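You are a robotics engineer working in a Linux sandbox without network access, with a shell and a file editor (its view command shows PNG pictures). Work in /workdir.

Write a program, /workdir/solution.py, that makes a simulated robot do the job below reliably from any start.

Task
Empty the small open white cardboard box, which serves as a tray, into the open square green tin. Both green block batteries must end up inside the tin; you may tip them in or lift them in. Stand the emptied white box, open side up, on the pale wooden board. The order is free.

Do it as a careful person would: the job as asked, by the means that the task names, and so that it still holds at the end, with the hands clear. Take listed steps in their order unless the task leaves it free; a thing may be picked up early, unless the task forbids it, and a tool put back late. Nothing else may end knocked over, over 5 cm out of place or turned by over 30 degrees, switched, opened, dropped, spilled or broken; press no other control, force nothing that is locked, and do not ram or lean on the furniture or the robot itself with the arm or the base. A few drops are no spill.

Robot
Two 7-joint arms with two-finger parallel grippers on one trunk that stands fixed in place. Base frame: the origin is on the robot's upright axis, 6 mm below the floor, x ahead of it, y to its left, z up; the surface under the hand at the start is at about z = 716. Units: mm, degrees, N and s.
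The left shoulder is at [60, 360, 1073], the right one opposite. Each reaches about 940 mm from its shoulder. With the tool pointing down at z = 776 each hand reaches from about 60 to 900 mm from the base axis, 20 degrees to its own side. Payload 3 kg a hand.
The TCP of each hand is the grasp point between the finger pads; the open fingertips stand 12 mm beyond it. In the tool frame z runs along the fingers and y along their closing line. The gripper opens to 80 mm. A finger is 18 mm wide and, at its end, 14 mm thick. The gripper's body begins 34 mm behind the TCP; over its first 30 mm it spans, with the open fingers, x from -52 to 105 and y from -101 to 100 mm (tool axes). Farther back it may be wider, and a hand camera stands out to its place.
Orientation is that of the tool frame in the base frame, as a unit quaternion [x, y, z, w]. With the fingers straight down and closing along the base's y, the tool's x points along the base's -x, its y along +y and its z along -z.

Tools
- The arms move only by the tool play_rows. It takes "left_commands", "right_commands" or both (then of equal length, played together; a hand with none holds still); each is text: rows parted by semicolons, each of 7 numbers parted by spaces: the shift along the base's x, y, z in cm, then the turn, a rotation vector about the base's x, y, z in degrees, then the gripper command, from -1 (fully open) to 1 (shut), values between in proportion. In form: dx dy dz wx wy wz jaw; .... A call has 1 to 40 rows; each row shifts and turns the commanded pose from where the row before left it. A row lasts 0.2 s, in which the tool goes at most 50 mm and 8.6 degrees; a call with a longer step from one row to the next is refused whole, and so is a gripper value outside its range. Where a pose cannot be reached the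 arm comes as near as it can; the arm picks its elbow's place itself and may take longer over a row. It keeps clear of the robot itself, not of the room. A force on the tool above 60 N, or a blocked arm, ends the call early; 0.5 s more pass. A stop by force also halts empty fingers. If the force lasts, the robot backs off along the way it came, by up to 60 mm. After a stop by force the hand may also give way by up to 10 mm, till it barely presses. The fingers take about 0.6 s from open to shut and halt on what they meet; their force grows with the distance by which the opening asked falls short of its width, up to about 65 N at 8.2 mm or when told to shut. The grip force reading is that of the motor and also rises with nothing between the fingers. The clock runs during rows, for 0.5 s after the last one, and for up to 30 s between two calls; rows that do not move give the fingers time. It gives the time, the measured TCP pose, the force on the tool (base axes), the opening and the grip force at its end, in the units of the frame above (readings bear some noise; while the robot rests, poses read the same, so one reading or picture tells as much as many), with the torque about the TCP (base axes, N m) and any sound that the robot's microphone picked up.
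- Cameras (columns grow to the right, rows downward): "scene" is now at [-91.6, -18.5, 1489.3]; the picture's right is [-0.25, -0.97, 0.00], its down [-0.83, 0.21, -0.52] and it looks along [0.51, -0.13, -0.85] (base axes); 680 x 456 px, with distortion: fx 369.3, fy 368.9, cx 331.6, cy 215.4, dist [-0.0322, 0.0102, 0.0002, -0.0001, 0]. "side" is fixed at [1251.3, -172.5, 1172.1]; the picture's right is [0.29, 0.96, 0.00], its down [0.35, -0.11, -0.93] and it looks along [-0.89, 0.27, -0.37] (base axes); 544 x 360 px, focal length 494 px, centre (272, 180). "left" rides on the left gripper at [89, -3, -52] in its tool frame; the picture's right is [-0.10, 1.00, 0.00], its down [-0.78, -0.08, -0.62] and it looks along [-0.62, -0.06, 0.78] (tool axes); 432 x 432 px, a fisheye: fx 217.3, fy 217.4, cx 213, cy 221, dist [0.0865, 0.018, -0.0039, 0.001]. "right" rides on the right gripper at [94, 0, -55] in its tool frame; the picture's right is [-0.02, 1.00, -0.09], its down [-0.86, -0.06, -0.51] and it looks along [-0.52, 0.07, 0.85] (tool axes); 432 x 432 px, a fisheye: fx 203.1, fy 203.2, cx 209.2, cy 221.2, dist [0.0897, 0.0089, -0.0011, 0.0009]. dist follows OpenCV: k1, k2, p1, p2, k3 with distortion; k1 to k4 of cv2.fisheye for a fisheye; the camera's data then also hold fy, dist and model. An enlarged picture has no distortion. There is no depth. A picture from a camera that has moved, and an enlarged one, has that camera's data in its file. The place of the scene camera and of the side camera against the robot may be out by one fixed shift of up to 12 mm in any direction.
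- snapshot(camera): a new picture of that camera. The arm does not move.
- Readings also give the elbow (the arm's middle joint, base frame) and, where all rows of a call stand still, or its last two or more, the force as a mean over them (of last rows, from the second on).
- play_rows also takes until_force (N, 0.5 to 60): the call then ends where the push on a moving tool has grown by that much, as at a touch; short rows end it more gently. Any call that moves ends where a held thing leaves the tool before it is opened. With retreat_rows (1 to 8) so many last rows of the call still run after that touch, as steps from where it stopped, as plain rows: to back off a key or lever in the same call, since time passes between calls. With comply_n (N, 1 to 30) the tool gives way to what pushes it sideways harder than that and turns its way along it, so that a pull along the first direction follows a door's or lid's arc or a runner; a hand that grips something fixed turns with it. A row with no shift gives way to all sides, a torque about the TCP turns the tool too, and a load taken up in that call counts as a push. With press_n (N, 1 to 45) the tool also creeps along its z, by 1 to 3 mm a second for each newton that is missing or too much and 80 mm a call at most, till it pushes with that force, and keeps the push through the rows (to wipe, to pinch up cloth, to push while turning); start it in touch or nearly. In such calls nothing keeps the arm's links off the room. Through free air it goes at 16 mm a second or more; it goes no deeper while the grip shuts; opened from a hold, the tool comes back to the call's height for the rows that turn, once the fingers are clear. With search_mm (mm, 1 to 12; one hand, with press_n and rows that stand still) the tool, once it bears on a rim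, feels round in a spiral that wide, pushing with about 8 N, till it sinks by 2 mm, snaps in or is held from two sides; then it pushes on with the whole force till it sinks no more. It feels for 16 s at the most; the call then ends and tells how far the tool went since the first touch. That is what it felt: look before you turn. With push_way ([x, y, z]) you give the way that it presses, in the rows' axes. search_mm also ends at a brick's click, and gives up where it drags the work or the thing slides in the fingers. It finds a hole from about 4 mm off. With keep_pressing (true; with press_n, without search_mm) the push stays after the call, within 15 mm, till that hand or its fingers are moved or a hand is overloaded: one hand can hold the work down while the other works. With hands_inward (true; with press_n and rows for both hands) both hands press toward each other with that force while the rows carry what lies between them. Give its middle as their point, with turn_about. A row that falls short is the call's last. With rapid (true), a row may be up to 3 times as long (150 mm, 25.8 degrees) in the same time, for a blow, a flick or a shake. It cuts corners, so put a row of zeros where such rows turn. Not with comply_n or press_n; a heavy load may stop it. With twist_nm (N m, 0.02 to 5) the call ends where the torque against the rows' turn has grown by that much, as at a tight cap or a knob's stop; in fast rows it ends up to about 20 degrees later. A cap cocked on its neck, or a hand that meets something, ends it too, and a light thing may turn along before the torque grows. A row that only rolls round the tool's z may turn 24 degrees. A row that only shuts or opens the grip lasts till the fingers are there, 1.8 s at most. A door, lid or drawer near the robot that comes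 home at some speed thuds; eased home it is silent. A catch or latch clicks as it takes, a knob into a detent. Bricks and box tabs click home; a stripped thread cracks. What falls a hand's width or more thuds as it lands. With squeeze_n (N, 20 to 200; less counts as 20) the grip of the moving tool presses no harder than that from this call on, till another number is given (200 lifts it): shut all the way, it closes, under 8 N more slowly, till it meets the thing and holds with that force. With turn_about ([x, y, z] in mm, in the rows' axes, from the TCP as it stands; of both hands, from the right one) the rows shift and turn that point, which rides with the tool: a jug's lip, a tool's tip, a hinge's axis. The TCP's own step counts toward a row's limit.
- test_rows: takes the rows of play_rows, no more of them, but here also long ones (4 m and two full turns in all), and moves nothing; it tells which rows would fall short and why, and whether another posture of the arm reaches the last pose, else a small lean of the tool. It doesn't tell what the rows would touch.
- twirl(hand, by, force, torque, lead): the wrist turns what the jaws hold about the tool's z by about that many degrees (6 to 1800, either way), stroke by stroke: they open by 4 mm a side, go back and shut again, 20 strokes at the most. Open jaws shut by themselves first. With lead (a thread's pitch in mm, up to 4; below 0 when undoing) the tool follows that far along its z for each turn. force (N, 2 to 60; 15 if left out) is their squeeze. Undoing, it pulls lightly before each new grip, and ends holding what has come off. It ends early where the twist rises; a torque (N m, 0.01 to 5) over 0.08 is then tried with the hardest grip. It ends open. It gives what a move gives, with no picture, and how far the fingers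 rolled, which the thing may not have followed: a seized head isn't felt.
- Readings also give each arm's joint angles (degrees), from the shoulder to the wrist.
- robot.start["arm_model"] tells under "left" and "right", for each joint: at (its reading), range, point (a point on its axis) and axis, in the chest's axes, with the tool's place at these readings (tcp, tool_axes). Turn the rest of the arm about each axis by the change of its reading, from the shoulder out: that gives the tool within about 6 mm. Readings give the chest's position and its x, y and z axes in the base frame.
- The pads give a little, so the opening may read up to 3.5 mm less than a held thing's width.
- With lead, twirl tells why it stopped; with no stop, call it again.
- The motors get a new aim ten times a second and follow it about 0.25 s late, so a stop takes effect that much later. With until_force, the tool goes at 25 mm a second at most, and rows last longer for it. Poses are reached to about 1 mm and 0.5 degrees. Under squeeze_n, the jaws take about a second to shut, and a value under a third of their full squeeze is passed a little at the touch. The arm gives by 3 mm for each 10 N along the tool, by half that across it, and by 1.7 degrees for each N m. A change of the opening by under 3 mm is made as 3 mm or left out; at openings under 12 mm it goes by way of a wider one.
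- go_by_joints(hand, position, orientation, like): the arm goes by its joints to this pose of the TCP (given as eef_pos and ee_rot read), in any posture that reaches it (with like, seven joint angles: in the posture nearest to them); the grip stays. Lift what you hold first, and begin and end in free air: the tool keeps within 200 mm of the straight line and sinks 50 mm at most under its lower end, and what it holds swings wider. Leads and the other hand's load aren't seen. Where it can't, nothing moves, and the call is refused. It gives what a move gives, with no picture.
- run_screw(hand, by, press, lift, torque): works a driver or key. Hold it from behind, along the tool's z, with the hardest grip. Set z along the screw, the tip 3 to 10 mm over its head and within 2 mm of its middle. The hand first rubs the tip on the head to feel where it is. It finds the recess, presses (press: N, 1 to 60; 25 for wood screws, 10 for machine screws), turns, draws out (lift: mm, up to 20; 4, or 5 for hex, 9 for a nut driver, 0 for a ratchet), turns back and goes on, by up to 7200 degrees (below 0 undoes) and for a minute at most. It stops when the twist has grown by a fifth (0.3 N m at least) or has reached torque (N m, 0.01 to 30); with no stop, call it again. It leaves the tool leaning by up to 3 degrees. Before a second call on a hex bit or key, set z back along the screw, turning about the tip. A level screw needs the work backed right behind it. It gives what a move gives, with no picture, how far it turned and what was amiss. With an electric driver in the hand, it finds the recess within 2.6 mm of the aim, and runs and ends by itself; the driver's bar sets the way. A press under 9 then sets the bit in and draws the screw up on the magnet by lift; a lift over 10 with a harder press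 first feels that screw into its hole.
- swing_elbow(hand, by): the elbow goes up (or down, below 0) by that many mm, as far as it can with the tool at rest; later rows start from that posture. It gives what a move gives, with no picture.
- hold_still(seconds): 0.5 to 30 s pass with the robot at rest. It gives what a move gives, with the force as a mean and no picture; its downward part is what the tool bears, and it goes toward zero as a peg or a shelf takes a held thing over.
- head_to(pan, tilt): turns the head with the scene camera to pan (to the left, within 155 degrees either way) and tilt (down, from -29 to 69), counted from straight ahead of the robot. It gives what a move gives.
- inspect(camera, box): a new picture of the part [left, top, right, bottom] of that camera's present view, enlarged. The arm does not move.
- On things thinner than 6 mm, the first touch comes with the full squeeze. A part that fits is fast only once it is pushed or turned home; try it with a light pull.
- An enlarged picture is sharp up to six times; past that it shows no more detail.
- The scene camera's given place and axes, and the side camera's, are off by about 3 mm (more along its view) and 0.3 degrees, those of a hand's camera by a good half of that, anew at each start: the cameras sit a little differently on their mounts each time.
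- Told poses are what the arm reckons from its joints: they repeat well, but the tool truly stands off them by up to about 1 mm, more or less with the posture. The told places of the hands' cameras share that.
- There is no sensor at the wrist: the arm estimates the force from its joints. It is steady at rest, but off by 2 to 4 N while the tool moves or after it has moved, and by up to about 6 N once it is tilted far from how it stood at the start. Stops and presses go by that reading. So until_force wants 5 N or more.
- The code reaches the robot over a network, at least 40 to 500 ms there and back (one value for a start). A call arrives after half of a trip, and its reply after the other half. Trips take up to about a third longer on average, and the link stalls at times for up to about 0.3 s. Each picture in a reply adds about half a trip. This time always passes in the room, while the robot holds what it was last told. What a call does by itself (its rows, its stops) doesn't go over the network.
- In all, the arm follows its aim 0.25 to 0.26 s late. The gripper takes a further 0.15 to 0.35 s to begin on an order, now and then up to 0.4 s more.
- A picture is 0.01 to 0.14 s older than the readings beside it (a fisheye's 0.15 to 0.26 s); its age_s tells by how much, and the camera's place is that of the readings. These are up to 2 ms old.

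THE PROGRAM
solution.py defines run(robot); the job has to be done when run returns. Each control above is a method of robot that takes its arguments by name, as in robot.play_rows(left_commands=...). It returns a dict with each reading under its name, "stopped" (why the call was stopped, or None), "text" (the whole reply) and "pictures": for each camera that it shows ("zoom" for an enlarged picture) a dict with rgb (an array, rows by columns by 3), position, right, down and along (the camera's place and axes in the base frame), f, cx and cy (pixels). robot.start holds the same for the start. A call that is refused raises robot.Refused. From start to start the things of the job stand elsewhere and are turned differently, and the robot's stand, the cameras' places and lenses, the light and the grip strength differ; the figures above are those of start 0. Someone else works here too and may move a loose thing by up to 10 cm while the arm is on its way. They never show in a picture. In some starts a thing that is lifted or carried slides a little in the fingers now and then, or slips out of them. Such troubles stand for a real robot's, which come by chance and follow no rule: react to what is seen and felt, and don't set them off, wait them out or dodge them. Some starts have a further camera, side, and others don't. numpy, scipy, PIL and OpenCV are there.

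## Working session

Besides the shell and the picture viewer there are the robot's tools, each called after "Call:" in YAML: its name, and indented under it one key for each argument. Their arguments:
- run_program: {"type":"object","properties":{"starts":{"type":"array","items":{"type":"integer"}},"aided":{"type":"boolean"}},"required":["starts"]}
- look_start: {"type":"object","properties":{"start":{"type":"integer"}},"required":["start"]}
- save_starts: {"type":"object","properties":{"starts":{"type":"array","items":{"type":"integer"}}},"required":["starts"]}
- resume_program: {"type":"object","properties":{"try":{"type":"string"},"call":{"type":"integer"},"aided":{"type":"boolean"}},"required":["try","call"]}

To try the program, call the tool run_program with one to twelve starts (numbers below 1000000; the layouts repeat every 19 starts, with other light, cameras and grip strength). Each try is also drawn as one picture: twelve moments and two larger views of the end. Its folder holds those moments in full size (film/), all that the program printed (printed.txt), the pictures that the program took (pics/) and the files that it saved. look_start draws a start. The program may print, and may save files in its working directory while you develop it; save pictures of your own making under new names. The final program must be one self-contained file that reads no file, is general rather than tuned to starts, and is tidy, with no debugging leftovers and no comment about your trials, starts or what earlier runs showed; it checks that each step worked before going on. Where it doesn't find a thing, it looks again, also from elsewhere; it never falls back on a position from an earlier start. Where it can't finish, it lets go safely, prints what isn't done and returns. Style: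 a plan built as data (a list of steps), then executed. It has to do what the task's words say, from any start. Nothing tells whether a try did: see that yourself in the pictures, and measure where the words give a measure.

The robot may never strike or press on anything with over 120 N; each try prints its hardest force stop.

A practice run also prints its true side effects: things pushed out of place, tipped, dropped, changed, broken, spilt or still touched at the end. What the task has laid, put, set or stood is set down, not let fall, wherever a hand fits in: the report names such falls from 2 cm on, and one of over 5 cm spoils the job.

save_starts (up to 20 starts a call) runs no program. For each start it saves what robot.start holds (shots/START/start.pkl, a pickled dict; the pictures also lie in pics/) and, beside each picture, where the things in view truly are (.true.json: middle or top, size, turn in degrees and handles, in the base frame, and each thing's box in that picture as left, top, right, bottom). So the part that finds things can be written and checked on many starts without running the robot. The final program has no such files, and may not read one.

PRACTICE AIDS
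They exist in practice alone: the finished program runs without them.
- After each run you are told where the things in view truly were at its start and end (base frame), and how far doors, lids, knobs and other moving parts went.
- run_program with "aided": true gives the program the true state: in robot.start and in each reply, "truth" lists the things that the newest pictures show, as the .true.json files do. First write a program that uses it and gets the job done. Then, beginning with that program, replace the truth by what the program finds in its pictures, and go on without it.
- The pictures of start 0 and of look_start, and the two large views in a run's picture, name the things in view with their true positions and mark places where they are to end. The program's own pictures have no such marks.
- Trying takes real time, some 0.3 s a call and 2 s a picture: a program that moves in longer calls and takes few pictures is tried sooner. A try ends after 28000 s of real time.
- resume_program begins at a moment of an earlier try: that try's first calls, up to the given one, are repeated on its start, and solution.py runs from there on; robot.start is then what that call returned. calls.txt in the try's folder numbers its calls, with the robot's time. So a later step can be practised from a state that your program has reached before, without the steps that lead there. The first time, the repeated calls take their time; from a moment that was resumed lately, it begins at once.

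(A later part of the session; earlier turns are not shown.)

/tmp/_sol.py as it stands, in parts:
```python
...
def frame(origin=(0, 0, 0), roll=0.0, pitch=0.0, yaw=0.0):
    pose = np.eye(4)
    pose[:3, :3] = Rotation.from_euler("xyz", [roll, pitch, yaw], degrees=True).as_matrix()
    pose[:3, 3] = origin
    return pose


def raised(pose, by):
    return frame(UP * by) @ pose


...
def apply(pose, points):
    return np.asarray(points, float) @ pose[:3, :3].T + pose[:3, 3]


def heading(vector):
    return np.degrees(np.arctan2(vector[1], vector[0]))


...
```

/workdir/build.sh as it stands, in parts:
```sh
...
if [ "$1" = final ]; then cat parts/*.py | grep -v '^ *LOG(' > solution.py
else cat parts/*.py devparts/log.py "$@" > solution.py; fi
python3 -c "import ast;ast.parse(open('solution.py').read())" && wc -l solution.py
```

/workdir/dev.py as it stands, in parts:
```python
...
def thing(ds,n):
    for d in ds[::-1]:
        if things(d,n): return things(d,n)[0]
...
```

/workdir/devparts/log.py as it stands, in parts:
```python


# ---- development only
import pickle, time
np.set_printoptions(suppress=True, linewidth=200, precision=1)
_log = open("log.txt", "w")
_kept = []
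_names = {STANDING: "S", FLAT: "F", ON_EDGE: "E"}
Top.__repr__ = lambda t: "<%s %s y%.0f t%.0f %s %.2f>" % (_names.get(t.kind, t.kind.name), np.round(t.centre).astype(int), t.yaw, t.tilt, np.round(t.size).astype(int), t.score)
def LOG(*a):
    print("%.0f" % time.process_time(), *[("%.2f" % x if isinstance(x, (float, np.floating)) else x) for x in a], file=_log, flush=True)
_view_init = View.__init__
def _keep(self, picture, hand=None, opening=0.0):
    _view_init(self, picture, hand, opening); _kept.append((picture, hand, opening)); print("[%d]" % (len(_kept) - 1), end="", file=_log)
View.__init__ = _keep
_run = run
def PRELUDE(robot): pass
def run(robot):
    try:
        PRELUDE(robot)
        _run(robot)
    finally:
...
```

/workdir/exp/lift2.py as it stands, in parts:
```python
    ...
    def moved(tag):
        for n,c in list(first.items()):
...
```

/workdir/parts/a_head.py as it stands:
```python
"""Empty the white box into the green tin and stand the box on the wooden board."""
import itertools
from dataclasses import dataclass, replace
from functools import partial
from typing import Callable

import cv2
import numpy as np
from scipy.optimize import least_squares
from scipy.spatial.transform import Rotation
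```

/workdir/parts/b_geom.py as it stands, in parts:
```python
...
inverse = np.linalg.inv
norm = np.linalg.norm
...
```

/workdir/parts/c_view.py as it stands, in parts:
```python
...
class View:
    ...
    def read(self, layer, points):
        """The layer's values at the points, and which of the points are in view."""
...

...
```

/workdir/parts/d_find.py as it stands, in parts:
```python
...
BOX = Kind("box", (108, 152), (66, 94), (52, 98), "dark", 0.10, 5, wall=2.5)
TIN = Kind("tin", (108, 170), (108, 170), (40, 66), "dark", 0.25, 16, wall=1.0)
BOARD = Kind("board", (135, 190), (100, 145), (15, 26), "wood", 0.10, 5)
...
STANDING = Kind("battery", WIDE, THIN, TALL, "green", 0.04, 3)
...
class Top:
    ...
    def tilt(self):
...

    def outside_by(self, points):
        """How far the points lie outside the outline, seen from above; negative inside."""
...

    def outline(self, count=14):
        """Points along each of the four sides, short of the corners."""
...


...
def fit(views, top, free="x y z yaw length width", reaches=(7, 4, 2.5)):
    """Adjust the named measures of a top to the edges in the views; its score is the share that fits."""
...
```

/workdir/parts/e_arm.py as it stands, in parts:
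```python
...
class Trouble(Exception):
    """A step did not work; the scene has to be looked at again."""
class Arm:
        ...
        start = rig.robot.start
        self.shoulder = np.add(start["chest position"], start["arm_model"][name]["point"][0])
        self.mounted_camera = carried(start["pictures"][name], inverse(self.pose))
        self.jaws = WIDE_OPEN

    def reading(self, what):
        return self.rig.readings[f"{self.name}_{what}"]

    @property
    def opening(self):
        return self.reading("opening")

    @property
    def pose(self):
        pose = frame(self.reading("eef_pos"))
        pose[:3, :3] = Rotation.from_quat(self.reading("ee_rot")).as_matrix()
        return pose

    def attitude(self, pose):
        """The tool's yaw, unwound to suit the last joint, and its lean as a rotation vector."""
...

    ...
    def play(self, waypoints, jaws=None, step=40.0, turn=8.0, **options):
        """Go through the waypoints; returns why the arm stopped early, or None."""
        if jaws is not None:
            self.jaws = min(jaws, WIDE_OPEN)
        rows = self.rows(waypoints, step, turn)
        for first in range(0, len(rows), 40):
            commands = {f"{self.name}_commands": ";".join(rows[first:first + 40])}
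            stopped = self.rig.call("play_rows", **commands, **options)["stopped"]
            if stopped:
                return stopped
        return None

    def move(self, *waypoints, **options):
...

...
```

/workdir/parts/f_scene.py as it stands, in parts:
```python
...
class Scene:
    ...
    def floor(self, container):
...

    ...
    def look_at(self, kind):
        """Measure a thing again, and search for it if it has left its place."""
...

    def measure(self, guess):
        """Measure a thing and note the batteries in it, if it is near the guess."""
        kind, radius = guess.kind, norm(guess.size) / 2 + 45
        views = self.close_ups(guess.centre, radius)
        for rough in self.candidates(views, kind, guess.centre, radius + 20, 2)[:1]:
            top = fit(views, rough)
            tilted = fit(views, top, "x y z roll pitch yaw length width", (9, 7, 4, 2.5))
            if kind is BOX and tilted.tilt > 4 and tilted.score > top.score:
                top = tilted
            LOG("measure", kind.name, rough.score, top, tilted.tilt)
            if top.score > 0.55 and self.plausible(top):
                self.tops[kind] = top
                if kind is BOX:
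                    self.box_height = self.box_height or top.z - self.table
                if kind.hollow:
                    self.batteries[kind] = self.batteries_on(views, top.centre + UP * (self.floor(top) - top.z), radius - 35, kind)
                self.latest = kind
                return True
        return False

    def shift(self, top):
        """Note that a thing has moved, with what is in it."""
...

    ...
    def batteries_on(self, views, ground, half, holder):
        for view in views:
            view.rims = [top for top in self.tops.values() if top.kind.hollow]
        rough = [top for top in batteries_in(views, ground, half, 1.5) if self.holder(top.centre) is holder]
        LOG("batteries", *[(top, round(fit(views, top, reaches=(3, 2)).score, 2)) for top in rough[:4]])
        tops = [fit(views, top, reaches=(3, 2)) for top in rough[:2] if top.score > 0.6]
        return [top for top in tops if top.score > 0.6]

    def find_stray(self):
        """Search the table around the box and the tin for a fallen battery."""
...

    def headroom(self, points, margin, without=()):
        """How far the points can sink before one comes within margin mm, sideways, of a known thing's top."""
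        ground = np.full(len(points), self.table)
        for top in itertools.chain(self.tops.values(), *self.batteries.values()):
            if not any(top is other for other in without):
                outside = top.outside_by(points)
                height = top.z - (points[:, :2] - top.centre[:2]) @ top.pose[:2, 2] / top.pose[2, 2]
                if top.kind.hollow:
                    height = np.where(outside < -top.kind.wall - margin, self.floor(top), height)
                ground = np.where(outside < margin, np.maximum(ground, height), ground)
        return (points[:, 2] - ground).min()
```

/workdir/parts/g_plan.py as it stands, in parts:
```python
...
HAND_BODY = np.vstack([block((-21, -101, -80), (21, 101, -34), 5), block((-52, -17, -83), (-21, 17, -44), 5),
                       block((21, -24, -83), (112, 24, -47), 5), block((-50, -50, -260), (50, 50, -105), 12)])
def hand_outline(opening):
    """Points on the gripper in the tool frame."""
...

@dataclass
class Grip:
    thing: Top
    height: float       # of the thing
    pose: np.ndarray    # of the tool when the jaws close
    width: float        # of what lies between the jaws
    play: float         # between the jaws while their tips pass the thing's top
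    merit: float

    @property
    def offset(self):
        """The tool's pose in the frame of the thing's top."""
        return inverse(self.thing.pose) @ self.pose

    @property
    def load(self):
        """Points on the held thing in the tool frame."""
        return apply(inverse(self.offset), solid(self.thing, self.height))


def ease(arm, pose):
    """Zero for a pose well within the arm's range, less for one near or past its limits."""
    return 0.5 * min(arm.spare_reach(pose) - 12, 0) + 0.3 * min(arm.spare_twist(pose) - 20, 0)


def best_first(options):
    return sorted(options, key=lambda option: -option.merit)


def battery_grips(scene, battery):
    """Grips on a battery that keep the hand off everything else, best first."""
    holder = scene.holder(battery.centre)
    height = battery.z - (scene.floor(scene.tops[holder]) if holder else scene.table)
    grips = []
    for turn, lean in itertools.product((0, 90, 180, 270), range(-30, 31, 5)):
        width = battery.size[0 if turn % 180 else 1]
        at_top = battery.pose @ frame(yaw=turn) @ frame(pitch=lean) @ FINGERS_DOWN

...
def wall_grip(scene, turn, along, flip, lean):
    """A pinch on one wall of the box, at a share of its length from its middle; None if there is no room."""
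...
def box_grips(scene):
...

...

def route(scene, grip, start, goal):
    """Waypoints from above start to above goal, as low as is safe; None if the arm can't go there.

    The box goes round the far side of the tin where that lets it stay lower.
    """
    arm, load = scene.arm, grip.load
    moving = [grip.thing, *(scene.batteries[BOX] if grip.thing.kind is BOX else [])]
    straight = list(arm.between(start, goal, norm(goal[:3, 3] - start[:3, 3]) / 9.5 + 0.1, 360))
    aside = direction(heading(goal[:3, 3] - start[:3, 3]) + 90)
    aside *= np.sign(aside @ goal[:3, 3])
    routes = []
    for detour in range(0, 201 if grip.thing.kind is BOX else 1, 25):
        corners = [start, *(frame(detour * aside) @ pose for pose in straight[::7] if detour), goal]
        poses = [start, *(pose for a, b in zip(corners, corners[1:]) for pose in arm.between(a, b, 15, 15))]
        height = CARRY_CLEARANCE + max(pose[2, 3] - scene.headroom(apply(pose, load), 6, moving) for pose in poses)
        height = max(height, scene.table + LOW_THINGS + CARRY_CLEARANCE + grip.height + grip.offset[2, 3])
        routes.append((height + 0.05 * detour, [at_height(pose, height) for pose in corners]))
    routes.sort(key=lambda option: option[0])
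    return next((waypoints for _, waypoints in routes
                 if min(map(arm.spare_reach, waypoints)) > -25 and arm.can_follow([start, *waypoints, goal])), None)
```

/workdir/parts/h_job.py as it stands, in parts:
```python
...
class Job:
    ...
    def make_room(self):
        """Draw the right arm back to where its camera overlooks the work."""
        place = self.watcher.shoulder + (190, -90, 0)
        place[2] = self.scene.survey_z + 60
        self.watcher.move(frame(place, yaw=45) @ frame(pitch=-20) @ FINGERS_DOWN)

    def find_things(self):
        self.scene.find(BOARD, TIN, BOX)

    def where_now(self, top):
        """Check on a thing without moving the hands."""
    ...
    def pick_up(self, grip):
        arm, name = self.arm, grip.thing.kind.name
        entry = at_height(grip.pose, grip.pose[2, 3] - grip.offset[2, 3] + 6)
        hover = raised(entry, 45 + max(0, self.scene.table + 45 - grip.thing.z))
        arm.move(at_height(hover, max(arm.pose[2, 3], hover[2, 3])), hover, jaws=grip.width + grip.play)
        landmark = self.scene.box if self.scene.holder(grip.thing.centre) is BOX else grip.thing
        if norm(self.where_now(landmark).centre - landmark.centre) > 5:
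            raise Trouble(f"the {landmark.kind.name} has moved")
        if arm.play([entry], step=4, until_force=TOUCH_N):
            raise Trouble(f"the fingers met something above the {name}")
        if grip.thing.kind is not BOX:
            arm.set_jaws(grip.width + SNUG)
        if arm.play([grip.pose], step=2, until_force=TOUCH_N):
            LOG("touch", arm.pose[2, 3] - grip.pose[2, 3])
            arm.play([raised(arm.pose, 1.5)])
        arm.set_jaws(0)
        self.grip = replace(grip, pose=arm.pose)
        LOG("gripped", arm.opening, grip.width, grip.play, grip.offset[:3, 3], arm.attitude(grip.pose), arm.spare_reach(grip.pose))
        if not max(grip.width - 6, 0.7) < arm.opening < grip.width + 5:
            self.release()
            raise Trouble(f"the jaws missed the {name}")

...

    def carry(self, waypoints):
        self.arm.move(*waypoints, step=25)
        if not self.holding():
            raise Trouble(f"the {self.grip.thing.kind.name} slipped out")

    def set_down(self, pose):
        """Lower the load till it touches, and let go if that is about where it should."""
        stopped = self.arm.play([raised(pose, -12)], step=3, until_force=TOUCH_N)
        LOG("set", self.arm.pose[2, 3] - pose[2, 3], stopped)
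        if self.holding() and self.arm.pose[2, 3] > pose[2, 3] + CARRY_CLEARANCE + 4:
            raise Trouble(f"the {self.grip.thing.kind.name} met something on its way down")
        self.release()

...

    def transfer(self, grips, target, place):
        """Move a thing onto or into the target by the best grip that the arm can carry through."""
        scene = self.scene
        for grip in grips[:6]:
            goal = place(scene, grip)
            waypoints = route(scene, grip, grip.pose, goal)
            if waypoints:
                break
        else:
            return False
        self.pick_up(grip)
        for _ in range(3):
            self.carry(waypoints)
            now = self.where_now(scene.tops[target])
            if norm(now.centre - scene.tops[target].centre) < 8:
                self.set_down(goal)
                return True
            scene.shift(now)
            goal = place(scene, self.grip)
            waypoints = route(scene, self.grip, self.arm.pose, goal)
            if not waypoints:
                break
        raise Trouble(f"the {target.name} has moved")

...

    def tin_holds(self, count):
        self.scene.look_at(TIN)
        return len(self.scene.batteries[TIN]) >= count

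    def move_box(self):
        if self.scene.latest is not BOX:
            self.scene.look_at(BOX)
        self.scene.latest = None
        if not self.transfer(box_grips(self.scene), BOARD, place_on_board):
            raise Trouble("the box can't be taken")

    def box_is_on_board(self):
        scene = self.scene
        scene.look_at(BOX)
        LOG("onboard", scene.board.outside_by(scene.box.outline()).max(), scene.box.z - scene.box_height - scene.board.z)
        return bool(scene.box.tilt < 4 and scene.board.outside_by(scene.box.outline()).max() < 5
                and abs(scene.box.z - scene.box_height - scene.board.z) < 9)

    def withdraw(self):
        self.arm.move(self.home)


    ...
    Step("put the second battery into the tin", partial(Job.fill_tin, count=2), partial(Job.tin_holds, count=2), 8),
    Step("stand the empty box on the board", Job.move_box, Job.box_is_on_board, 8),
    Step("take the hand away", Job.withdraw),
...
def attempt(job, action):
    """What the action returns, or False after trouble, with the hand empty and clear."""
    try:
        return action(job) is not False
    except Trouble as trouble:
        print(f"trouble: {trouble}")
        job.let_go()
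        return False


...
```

```bash
cd /workdir && cat runs/011_start9/log.txt | cut -c1-260; git init -q 2>/dev/null; printf 'runs\nshots\npics\nstart0\n__pycache__\n' > .gitignore; git add -A >/dev/null; git commit -qm "first full"
```

```text
[0][1][2][3][4][5][6]2 measure board 0.83 <board [ 467 -284  828] y22 t0 [171 129] 0.92> 0.35
[7][8][9]3 measure tin 0.71 <tin [542 -61 860] y36 t0 [132 132] 0.89> 0.58
3 batteries
[10][11][12]5 measure box 0.77 <box [829  61 876] y40 t0 [139  86] 0.93> 0.25
6 batteries (<S [852  80 859] y35 t0 [30 18] 0.87>, np.float64(0.9)) (<S [807  42 862] y45 t0 [30 18] 0.87>, np.float64(0.89)) (<E [833  62 836] y50 t0 [51 21] 0.21>, np.float64(0.3)) (<E [857  99 840] y120 t0 [54 15] 0.20>, np.float64(0.27))
[13]7 now <box [829  61 876] y40 t0 [139  86] 0.87> [-0.8  0.1  0. ]
7 gripped 18.80 18.68 14 [ 0. -0. -7.] (np.float64(-139.08965645545504), array([  9.8, -11.3,   0. ])) 16.29
[14]7 now <tin [541 -61 860] y36 t0 [132 132] 0.83> [-0.9 -0.   0. ]
7 set 0.05 stopped in row 32 (left hand): the force on the tool changed by as much as was asked; the commanded pose now lies on the row's line, as far along as the tool got
[15][16][17]7 measure tin 0.70 <tin [542 -62 859] y36 t0 [133 133] 0.87> 0.63
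8 batteries (<S [523 -73 857] y45 t0 [30 21] 0.81>, np.float64(0.8)) (<E [542 -73 844] y150 t0 [54 15] 0.25>, np.float64(0.35)) (<E [508 -75 836] y130 t0 [45 18] 0.22>, np.float64(0.31))
[18][19][20]9 measure box 0.68 <box [829  62 876] y40 t0 [139  85] 0.89> 0.37
9 batteries (<S [852  81 859] y40 t0 [30 21] 0.88>, np.float64(0.86)) (<E [858 100 842] y115 t0 [51 15] 0.21>, np.float64(0.32)) (<F [864  72 832] y125 t0 [54 30] 0.21>, np.float64(0.35))
[21]10 now <box [830  63 876] y40 t0 [139  85] 0.70> [0.9 1.1 0. ]
10 gripped 18.20 19.51 14 [-0.  -0.   2.2] (np.float64(-139.4374704617099), array([ 16.3, -19. ,   0. ])) 4.61
[22]10 now <tin [539 -64 859] y36 t0 [133 133] 0.73> [-2.7 -2.2  0. ]
10 set 0.08 stopped in row 32 (left hand): the force on the tool changed by as much as was asked; the commanded pose now lies on the row's line, as far along as the tool got
[23][24][25]10 measure tin 0.71 <tin [542 -63 861] y36 t0 [132 132] 0.88> 0.70
11 batteries (<S [558 -50 857] y40 t0 [30 21] 0.80>, np.float64(0.79)) (<S [523 -74 859] y40 t0 [30 21] 0.77>, np.float64(0.77)) (<F [548 -61 832] y35 t0 [54 21] 0.35>, np.float64(0.46))
[26][27][28]12 measure box 0.65 <box [828  62 876] y40 t0 [139  86] 0.88> 0.24
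12 batteries
[29]13 now <box [827  62 876] y41 t0 [139  86] 0.91> [-0.7 -0.   0. ]
13 gripped 3.30 2.50 18 [  0.   41.7 -12. ] (np.float64(-139.73707106948115), array([ 12.9, -15.3,   0. ])) 51.09
[30][31]13 now <board [ 465 -284  828] y22 t0 [171 129] 0.66> [-2.2 -0.3  0. ]
13 set 2.75 stopped in row 13 (left hand): the force on the tool changed by as much as was asked; the commanded pose now lies on the row's line, as far along as the tool got
[32][33][34][35][36][37][38][39][40][41]16 measure box 0.54 <box [ 467 -283  898] y22 t0 [138  86] 0.87> 0.32
17 batteries
17 onboard -16.38 2.99
bash: git: command not found
bash: git: command not found
```

View /workdir/runs/011_start9/film.png

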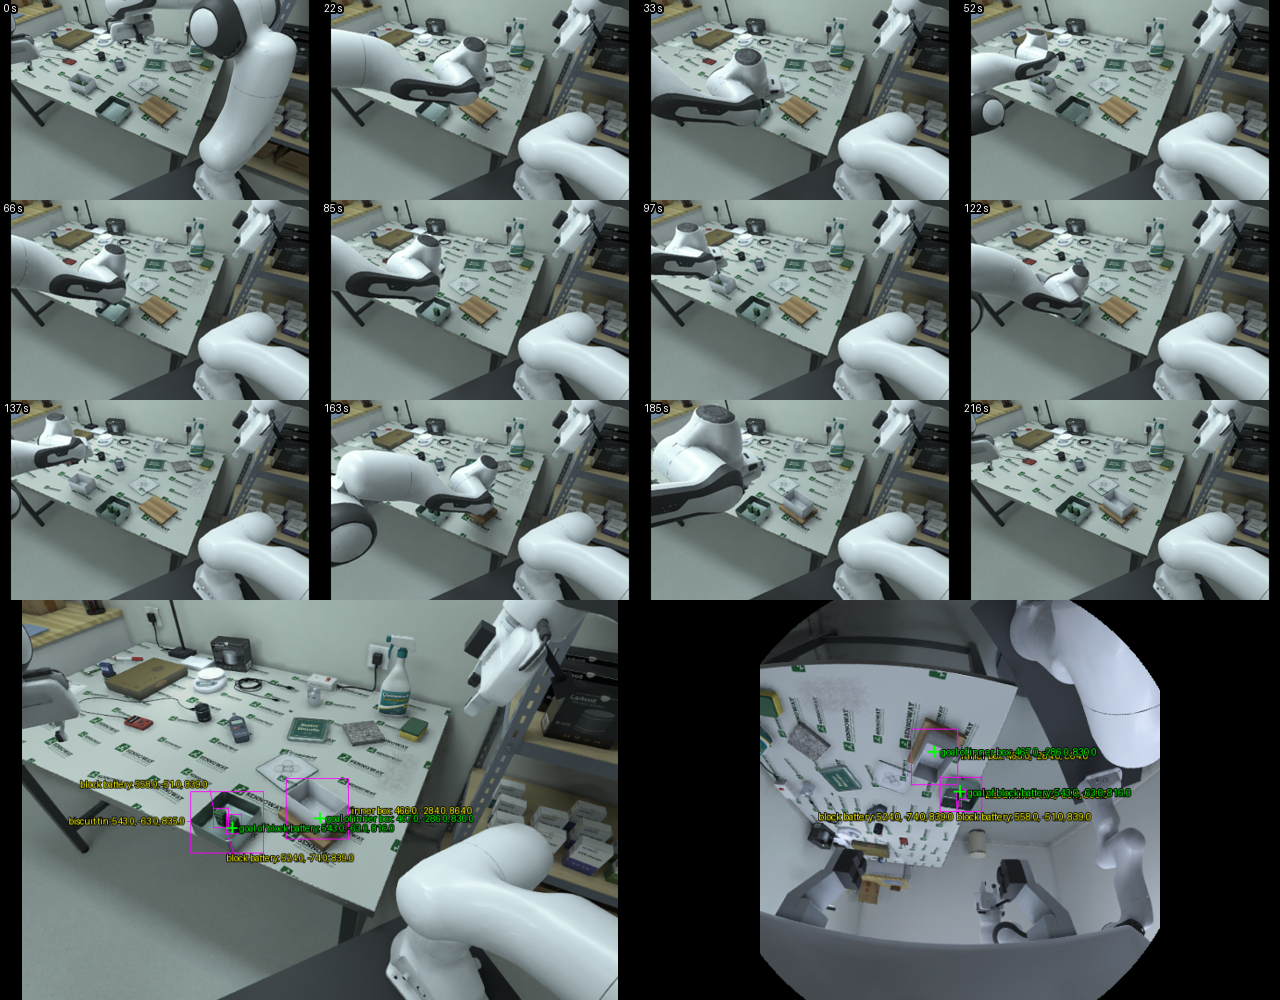

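```bash
cd /workdir && mkdir -p backup && cp -r parts backup/parts_v1 && python3 - <<'EOF'
s=open('parts/g_plan.py').read()
s+='''
@dataclass
class Pour:
    grip: Grip
    tilt: list          # poses from upright over the tin to just before a battery slides
    empty: list         # on from there, and up out of the tin
    merit: float

    @property
    def back(self):
        return [raised(pose, 15) for pose in self.tilt[-2::-1]]


def pours(scene, grip):
    """Ways to tip the box over the end away from the grip, its lip as deep in the tin as it goes; best first."""
    arm, box, tin = scene.arm, scene.box, scene.tin
    lip = frame(yaw=0 if grip.offset[0, 3] < 0 else 180) @ frame((box.size[0] / 2, 0, 0))
    points = np.vstack([hand_outline(grip.width), grip.load])

    def tipped(spot, angle, gap):
        pose = spot @ frame(pitch=angle) @ inverse(lip) @ grip.offset
        return raised(pose, gap - scene.headroom(apply(pose, points), 7, [box, *scene.batteries[BOX]]))

    options = []
    for yaw in tin.yaw + np.arange(0, 360, 15):
        choices = []
        for ahead, aside in itertools.product((-20, -8, 4, 12), (-12, 0, 12)):
            spot = frame(tin.centre, yaw=yaw) @ frame((ahead, aside, 0))
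            fall = (tipped(spot, 110, 8) @ inverse(grip.offset) @ lip)[2, 3] - scene.floor(tin)
            landing = apply(spot, [(20 + fall / 2, side * (box.size[1] / 2 - 5), 0) for side in (-1, 1)])
            choices.append((-fall - 3 * max(tin.outside_by(landing).max() + 15, 0) - 0.1 * abs(aside), spot))
        merit, spot = max(choices, key=lambda choice: choice[0])
        above = [tipped(spot @ frame(), angle, 14) for angle in (0, 20, 40, 60, 80, 95)]
        options.append((merit, spot))
    return options

'''
s=s[:s.index('@dataclass\nclass Pour')]
s+='''def pour_grips(scene):
    """Pinches toward one end of a long wall, with the hand leaning out over that end."""
    choices = itertools.product((0, 180), (-1, 1), (0, 180), (20, 30, 40))
    grips = [wall_grip(scene, turn, 0.27 * end, flip, lean * end * (-1 if flip else 1))
             for turn, end, flip, lean in choices]
    return best_first(filter(None, grips))


class Pour:
    """Tipping the held box into the tin, over the end away from the grip."""

    def __init__(self, scene, grip, spot):
        self.scene, self.grip, self.spot = scene, grip, spot
        lip = frame(yaw=0 if grip.offset[0, 3] < 0 else 180) @ frame((grip.thing.size[0] / 2, 0, 0))
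        self.tool_from_lip = inverse(lip) @ grip.offset
        fall = spot[2, 3] + self.lift(110) - scene.floor(scene.tin)
        landing = apply(spot, [(20 + fall / 2, side * (grip.thing.size[1] / 2 - 5), 0) for side in (-1, 1)])
        self.merit = (-fall - 3 * max(scene.tin.outside_by(landing).max() + 15, 0)
                      + ease(scene.arm, self.pose(0, 80)) + ease(scene.arm, self.pose(130, 0)))

    def pose(self, angle, lift):
        """The tool pose with the box tipped by angle and its lip that far above the tin's rim."""
        return raised(self.spot, lift) @ frame(pitch=angle) @ self.tool_from_lip

    def lift(self, angle):
        """The least lift that keeps box and hand clear of everything."""
        points = apply(self.pose(angle, 0), np.vstack([HAND_BODY, self.grip.load]))
        return 9 - self.scene.headroom(points, 7, without=[self.scene.box, *self.scene.batteries[BOX]])

    @cached_property
    def tilting(self):
        """From upright to on end, above the tin."""
        return [self.pose(angle, max(self.lift(angle) + 12, 12)) for angle in (0, 15, 30, 45, 60, 75, 90)]

    @cached_property
    def emptying(self):
        """Down into the tin, on till everything has slid out, and up again."""
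        low = [self.pose(angle, max(self.lift(angle + change) for change in (-5, 0, 5))) for angle in (93, 105, 118, 130)]
        return [*low, self.pose(130, max(self.lift(130), 25))]


def pours(scene, grip):
    """The best pour for each direction, best first."""
    def best_toward(yaw):
        spots = [frame(scene.tin.centre, yaw=yaw) @ frame((*shift, 0)) for shift in itertools.product((-20, -8, 4, 14), (0, -12, 12))]
        return best_first(Pour(scene, grip, spot) for spot in spots)[0]
    return best_first(map(best_toward, scene.tin.yaw + np.arange(0, 360, 15)))

'''
s=s.replace('''    @property
    def load(self):''','''    @cached_property
    def load(self):''')
open('parts/g_plan.py','w').write(s)
s=open('parts/a_head.py').read()
s=s.replace("import partial","import cached_property, partial")
open('parts/a_head.py','w').write(s)

s=open('parts/h_job.py').read()
old=s[s.index('    def transfer('):s.index('    def tin_holds')]
new='''    def deliver(self, target, place):
        """Carry the load to its place on or in the target, following the target if that has moved."""
        scene = self.scene
        for _ in range(3):
            goal = place(scene, self.grip)
            waypoints = route(scene, self.grip, self.arm.pose, goal)
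            if not waypoints:
                raise Trouble(f"the {target.name} is out of reach")
            self.carry(waypoints)
            now = self.where_now(scene.tops[target])
            if norm(now.centre - scene.tops[target].centre) < 8:
                if self.grip.thing.kind is BOX:
                    scene.shift(replace(scene.box, pose=goal @ inverse(self.grip.offset)))
                return self.set_down(goal)
            scene.shift(now)
        raise Trouble(f"the {target.name} keeps moving")

    def transfer(self, grips, target, place):
        """Move a thing by the best grip that the arm can carry through; False if there is none."""
        for grip in grips[:6]:
            if route(self.scene, grip, grip.pose, place(self.scene, grip)):
                self.pick_up(grip)
                self.deliver(target, place)
                return True
        return False

    def lift_in(self, batteries):
        grips = best_first(grip for battery in batteries for grip in battery_grips(self.scene, battery))
        return self.transfer(grips, TIN, place_in_tin)

    def tip_in(self):
        """Tip the box out into the tin and stand it on the board; False if the arm can't."""
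        scene = self.scene
        for pour in best_first(pour for grip in pour_grips(scene)[:4] for pour in pours(scene, grip)[:12]):
            waypoints = route(scene, pour.grip, pour.grip.pose, pour.tilting[0], then=pour.emptying)
            if waypoints:
                LOG("pour", heading(pour.spot[:3, 0]), pour.spot[:3, 3] - scene.tin.centre, pour.merit, pour.lift(110))
                self.pick_up(pour.grip)
                self.carry(waypoints)
                self.carry(pour.tilting, turn=4)
                self.carry(pour.emptying, step=5, turn=1.2)
                self.carry(pour.tilting[::-1])
                self.deliver(BOARD, place_on_board)
                return True
        return False

    def box_to_board(self):
        return self.transfer(box_grips(self.scene), BOARD, place_on_board)

    def fill_tin(self, count):
        """Lift a battery in. Tip in one that lies too deep, and move the box if it is too far or in the way."""
        scene = self.scene
        if len(scene.batteries[TIN]) >= count:
            return
        scene.refresh(BOX)
        inside = scene.batteries[BOX]
        if self.lift_in(inside or [scene.find_stray()]):
            return
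        on_board = scene.board.outside_by(scene.box.centre) < 0
        if inside and (on_board or inside[0].kind is not STANDING) and self.tip_in():
            return
        if on_board or not self.box_to_board():
            raise Trouble("no battery can be taken")

'''
s=s.replace(old,new)
old=s[s.index('    def move_box('):s.index('    def box_is_on_board')]
s=s.replace(old,'''    def stand_box(self):
        self.scene.refresh(BOX)
        if not self.scene.box_is_on_board() and not self.box_to_board():
            raise Trouble("the box can't be taken")

''')
old=s[s.index('    def box_is_on_board('):s.index('    def withdraw')]
s=s.replace(old,'''    def box_stands(self):
        self.scene.refresh(BOX)
        return self.scene.box_is_on_board()

''')
s=s.replace("Job.move_box, Job.box_is_on_board","Job.stand_box, Job.box_stands")
s=s.replace('''    def carry(self, waypoints):
        self.arm.move(*waypoints, step=25)''','''    def carry(self, waypoints, step=25, turn=7):
        self.arm.move(*waypoints, step=step, turn=turn)''')
s=s.replace('''        arm, name = self.arm, grip.thing.kind.name
''','''        arm, name = self.arm, grip.thing.kind.name
        self.scene.latest = None
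''')
s=s.replace('''FINGERS_DOWN)

    def find_things''','''FINGERS_DOWN)
        LOG("parked", self.watcher.reading("elbow"), self.watcher.reading("joint angles"), self.watcher.pose[:3, 3])

    def find_things''')
open('parts/h_job.py','w').write(s)

s=open('parts/g_plan.py').read()
s=s.replace("def route(scene, grip, start, goal):","def route(scene, grip, start, goal, then=()):").replace("[start, *waypoints, goal])","[start, *waypoints, goal, *then])")
open('parts/g_plan.py','w').write(s)

s=open('parts/f_scene.py').read()
s=s.replace('''    def measure(self''','''    def refresh(self, kind):
        if self.latest is not kind:
            self.look_at(kind)

    def measure(self''')
s=s.replace('''    def headroom(self''','''    def box_is_on_board(self):
        box, board = self.box, self.board
        LOG("onboard", board.outside_by(box.outline()).max(), box.z - self.box_height - board.z)
        return bool(box.tilt < 4 and board.outside_by(box.outline()).max() < 5 and abs(box.z - self.box_height - board.z) < 9)

    def headroom(self''')
s=s.replace('''LOG("batteries", *[(top, round(fit(views, top, reaches=(3, 2)).score, 2)) for top in rough[:4]])''','''LOG("batteries", *["%.2f%s" % (top.score, fit(views, top, reaches=(3, 2))) for top in rough[:4] if top.score > 0.3])''')
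open('parts/f_scene.py','w').write(s)
s=open('parts/h_job.py').read()
s=s.replace("arm.attitude(grip.pose), arm","*arm.attitude(grip.pose), arm").replace("pose[2, 3], stopped)","pose[2, 3], str(stopped)[30:60])")
s=s.replace('''        print(f"trouble: {trouble}")
''','''        print(f"trouble: {trouble}")
        LOG("TROUBLE", trouble)
''')
open('parts/h_job.py','w').write(s)
s=open('parts/e_arm.py').read()
s=s.replace("                return stopped\n","                return stopped.split(\";\")[0]\n")
open('parts/e_arm.py','w').write(s)
s=open('devparts/log.py').read()
s+='''_print = print
def print(*a, **k):
    if k or not str(a[0]).startswith("done"): _print(*a, **k)
'''
open('devparts/log.py','w').write(s)
EOF
./build.sh
```

```text
1094 solution.py
```

Call:
run_program:
  starts: [7,21,24,28,38]

```text
start 7: the program ran to its end; ended at 182 s after 97 calls; force stops 0; side effects: none; picture: runs/012_start7/film.png
truly, at the start (base frame, mm): block battery middle [756.0, 152.0, 728.0], turned -132.0 degrees; biscuit tin middle [581.0, -45.0, 728.0], turned -136.0 degrees; block battery middle [721.0, 113.0, 728.0], turned -132.0 degrees; inner box middle [739.0, 132.0, 731.0], turned -132.0 degrees; pine board top top [459.0, -186.0, 721.0], turned -37.0 degrees; glass plate middle [714.0, -160.0, 706.0], turned -128.0 degrees; pine board middle [459.0, -186.0, 711.0], turned -37.0 degrees; biscuit tin lid middle [842.0, -294.0, 709.0], turned -165.0 degrees; granite tile middle [710.0, -446.0, 709.0], turned -143.0 degrees; sound meter hold button middle [883.0, -122.0, 727.0], slid to -0.0 (shut 0.0, open 1.0); sound meter power button middle [899.0, -106.0, 727.0], slid to -0.0 (shut 0.0, open 1.0); sound meter middle [910.0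, -133.0, 715.0], turned -136.0 degrees; spray bottle trigger middle [891.0, -557.0, 906.0], turned to -0.0 degrees (shut 0.0, open 20.0)
truly, at the end (base frame, mm): block battery middle [597.0, -30.0, 729.0], turned -132.0 degrees; biscuit tin middle [583.0, -46.0, 728.0], turned -136.0 degrees; block battery middle [567.0, -60.0, 729.0], turned -132.0 degrees; inner box middle [460.0, -185.0, 750.0], turned 52.0 degrees; pine board top top [459.0, -186.0, 721.0], turned -37.0 degrees; speaker carton middle [404.0, -807.0, 938.0], turned -127.0 degrees
truly, parts that move: sound meter hold button slides from 0 (shut) to 1 (open) mm: -0 at the start, -0 to -0 on the way, -0 at the end; sound meter power button slides from 0 (shut) to 1 (open) mm: -0 at the start, -0 to -0 on the way, -0 at the end; spray bottle trigger turns from 0 (shut) to 20 (open) degrees: -0 at the start, -0 to -0 on the way, -0 at the end; music player minus button slides from 0 (shut) to 1 (open) mm: -0 at the start, -0 to -0 on the way, -0 at the end; black speaker card slot slides from 0 (shut) to 0 (open) mm: 0 at the start, 0 to 0 on the way, 0 at the end

start 21: the program ran to its end; ended at 255 s after 155 calls; force stops 0; side effects: none; picture: runs/012_start21/film.png
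truly, at the start (base frame, mm): block battery middle [807.0, 170.0, 733.0], turned -130.0 degrees; biscuit tin middle [554.0, -6.0, 732.0], turned -31.0 degrees; block battery middle [773.0, 129.0, 733.0], turned -130.0 degrees; inner box middle [790.0, 149.0, 736.0], turned -130.0 degrees; pine board top top [537.0, -200.0, 725.0], turned -35.0 degrees; pine board middle [537.0, -200.0, 716.0], turned -35.0 degrees; glass plate middle [771.0, -134.0, 711.0], turned -140.0 degrees; granite tile middle [776.0, -427.0, 714.0], turned -118.0 degrees; biscuit tin lid middle [912.0, -271.0, 713.0], turned -71.0 degrees
truly, at the end (base frame, mm): block battery middle [544.0, -23.0, 733.0], turned -130.0 degrees; biscuit tin middle [556.0, -7.0, 732.0], turned -31.0 degrees; block battery middle [565.0, 10.0, 733.0], turned -129.0 degrees; inner box middle [538.0, -199.0, 755.0], turned -125.0 degrees; pine board top top [537.0, -200.0, 725.0], turned -35.0 degrees
truly, parts that move: sound meter power button slides from 0 (shut) to 1 (open) mm: -0 at the start, -0 to -0 on the way, -0 at the end; sound meter hold button slides from 0 (shut) to 1 (open) mm: -0 at the start, -0 to -0 on the way, -0 at the end; black speaker card slot slides from 0 (shut) to 0 (open) mm: 0 at the start, 0 to 0 on the way, 0 at the end; music player play button slides from 0 (shut) to 1 (open) mm: -0 at the start, -0 to -0 on the way, -0 at the end; black speaker power switch slides from 0 (shut) to 4 (open) mm: 3.7 at the start, 3.7 to 3.7 on the way, 3.7 at the end
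trouble: stopped in row 4 (left hand): the held thing left the tool
trouble: the box has moved
trouble: the box has moved

start 24: the program ran to its end; ended at 337 s after 204 calls; force stops 0; side effects: none; picture: runs/012_start24/film.png
truly, at the start (base frame, mm): block battery middle [835.0, 217.0, 842.0], turned -129.0 degrees; biscuit tin middle [551.0, 9.0, 840.0], turned 131.0 degrees; block battery middle [797.0, 170.0, 842.0], turned -129.0 degrees; inner box middle [816.0, 193.0, 845.0], turned -129.0 degrees; pine board top top [515.0, -198.0, 833.0], turned -24.0 degrees; pine board middle [515.0, -198.0, 822.0], turned -24.0 degrees; glass plate middle [835.0, -135.0, 816.0], turned -119.0 degrees
truly, at the end (base frame, mm): block battery middle [549.0, -27.0, 842.0], turned -129.0 degrees; biscuit tin middle [553.0, 9.0, 840.0], turned 131.0 degrees; block battery middle [573.0, 28.0, 830.0], turned -26.0 degrees; inner box middle [517.0, -200.0, 867.0], turned -114.0 degrees; pine board top top [515.0, -198.0, 833.0], turned -24.0 degrees
truly, parts that move: sound meter hold button slides from 0 (shut) to 2 (open) mm: -0 at the start, -0 to -0 on the way, -0 at the end; sound meter power button slides from 0 (shut) to 2 (open) mm: -0 at the start, -0 to -0 on the way, -0 at the end; black speaker card slot slides from 0 (shut) to 0 (open) mm: 0 at the start, 0 to 0 on the way, 0 at the end; music player minus button slides from 0 (shut) to 2 (open) mm: -0 at the start, -0 to -0 on the way, -0 at the end; music player plus button slides from 0 (shut) to 2 (open) mm: -0 at the start, -0 to -0 on the way, -0 at the end; music player play button slides from 0 (shut) to 2 (open) mm: -0 at the start, -0 to -0 on the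 way, -0 at the end; black speaker power switch slides from 0 (shut) to 4 (open) mm: 4.3 at the start, 4.3 to 4.3 on the way, 4.3 at the end
trouble: stopped in row 13 (left hand): the held thing left the tool
trouble: stopped in row 4 (left hand): the held thing left the tool
trouble: stopped in row 4 (left hand): the held thing left the tool

start 28: the program ran to its end; ended at 376 s after 203 calls; force stops 0; side effects: none; picture: runs/012_start28/film.png
truly, at the start (base frame, mm): block battery middle [852.0, 80.0, 839.0], turned -140.0 degrees; biscuit tin middle [542.0, -62.0, 835.0], turned -144.0 degrees; block battery middle [806.0, 41.0, 839.0], turned -140.0 degrees; inner box middle [829.0, 61.0, 843.0], turned -140.0 degrees; pine board top top [467.0, -285.0, 830.0], turned -68.0 degrees; pine board middle [467.0, -285.0, 820.0], turned -68.0 degrees; glass plate middle [699.0, -287.0, 813.0], turned -161.0 degrees
truly, at the end (base frame, mm): block battery middle [573.0, -68.0, 839.0], turned -138.0 degrees; biscuit tin middle [543.0, -63.0, 835.0], turned -144.0 degrees; block battery middle [524.0, -76.0, 839.0], turned -139.0 degrees; inner box middle [465.0, -285.0, 864.0], turned -159.0 degrees; pine board top top [467.0, -285.0, 830.0], turned -68.0 degrees
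truly, parts that move: sound meter power button slides from 0 (shut) to 1 (open) mm: -0 at the start, -0 to -0 on the way, -0 at the end; sound meter hold button slides from 0 (shut) to 1 (open) mm: -0 at the start, -0 to -0 on the way, -0 at the end; black speaker card slot slides from 0 (shut) to 0 (open) mm: 0 at the start, 0 to 0 on the way, 0 at the end; black speaker power switch slides from 0 (shut) to 4 (open) mm: 4.3 at the start, 4.3 to 4.3 on the way, 4.3 at the end; music player minus button slides from 0 (shut) to 1 (open) mm: -0 at the start, -0 to -0 on the way, -0 at the end; music player plus button slides from 0 (shut) to 1 (open) mm: -0 at the start, -0 to -0 on the way, -0 at the end; music player play button slides from 0 (shut) to 1 (open) mm: -0 at the start, -0 to -0 on the way, -0 at the end
trouble: the left hand fell short of its pose
trouble: the left hand fell short of its pose
trouble: the left hand fell short of its pose
trouble: the left hand fell short of its pose
trouble: the left hand fell short of its pose
trouble: the left hand fell short of its pose
trouble: stopped in row 4 (left hand): the held thing left the tool

start 38: the program ran to its end; ended at 207 s after 112 calls; force stops 0; side effects: none; picture: runs/012_start38/film.png
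truly, at the start (base frame, mm): block battery middle [773.0, 184.0, 742.0], turned -128.0 degrees; biscuit tin middle [595.0, 43.0, 739.0], turned -121.0 degrees; block battery middle [741.0, 143.0, 742.0], turned -128.0 degrees; inner box middle [757.0, 164.0, 745.0], turned -128.0 degrees; pine board top top [521.0, -182.0, 734.0], turned -38.0 degrees; pine board middle [521.0, -182.0, 725.0], turned -38.0 degrees; glass plate middle [719.0, -169.0, 719.0], turned -159.0 degrees
truly, at the end (base frame, mm): block battery middle [604.0, 61.0, 742.0], turned -128.0 degrees; biscuit tin middle [595.0, 43.0, 739.0], turned -121.0 degrees; block battery middle [585.0, 24.0, 742.0], turned -128.0 degrees; inner box middle [523.0, -183.0, 764.0], turned -128.0 degrees; pine board top top [521.0, -182.0, 734.0], turned -38.0 degrees
truly, parts that move: sound meter power button slides from 0 (shut) to 1 (open) mm: -0 at the start, -0 to -0 on the way, -0 at the end; sound meter hold button slides from 0 (shut) to 1 (open) mm: -0 at the start, -0 to -0 on the way, -0 at the end; black speaker card slot slides from 0 (shut) to 0 (open) mm: 0 at the start, 0 to 0 on the way, 0 at the end; music player play button slides from 0 (shut) to 1 (open) mm: -0 at the start, -0 to -0 on the way, -0 at the end; music player minus button slides from 0 (shut) to 1 (open) mm: -0 at the start, -0 to -0 on the way, -0 at the end; music player plus button slides from 0 (shut) to 1 (open) mm: -0 at the start, -0 to -0 on the way, -0 at the end
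trouble: the jaws missed the box
```

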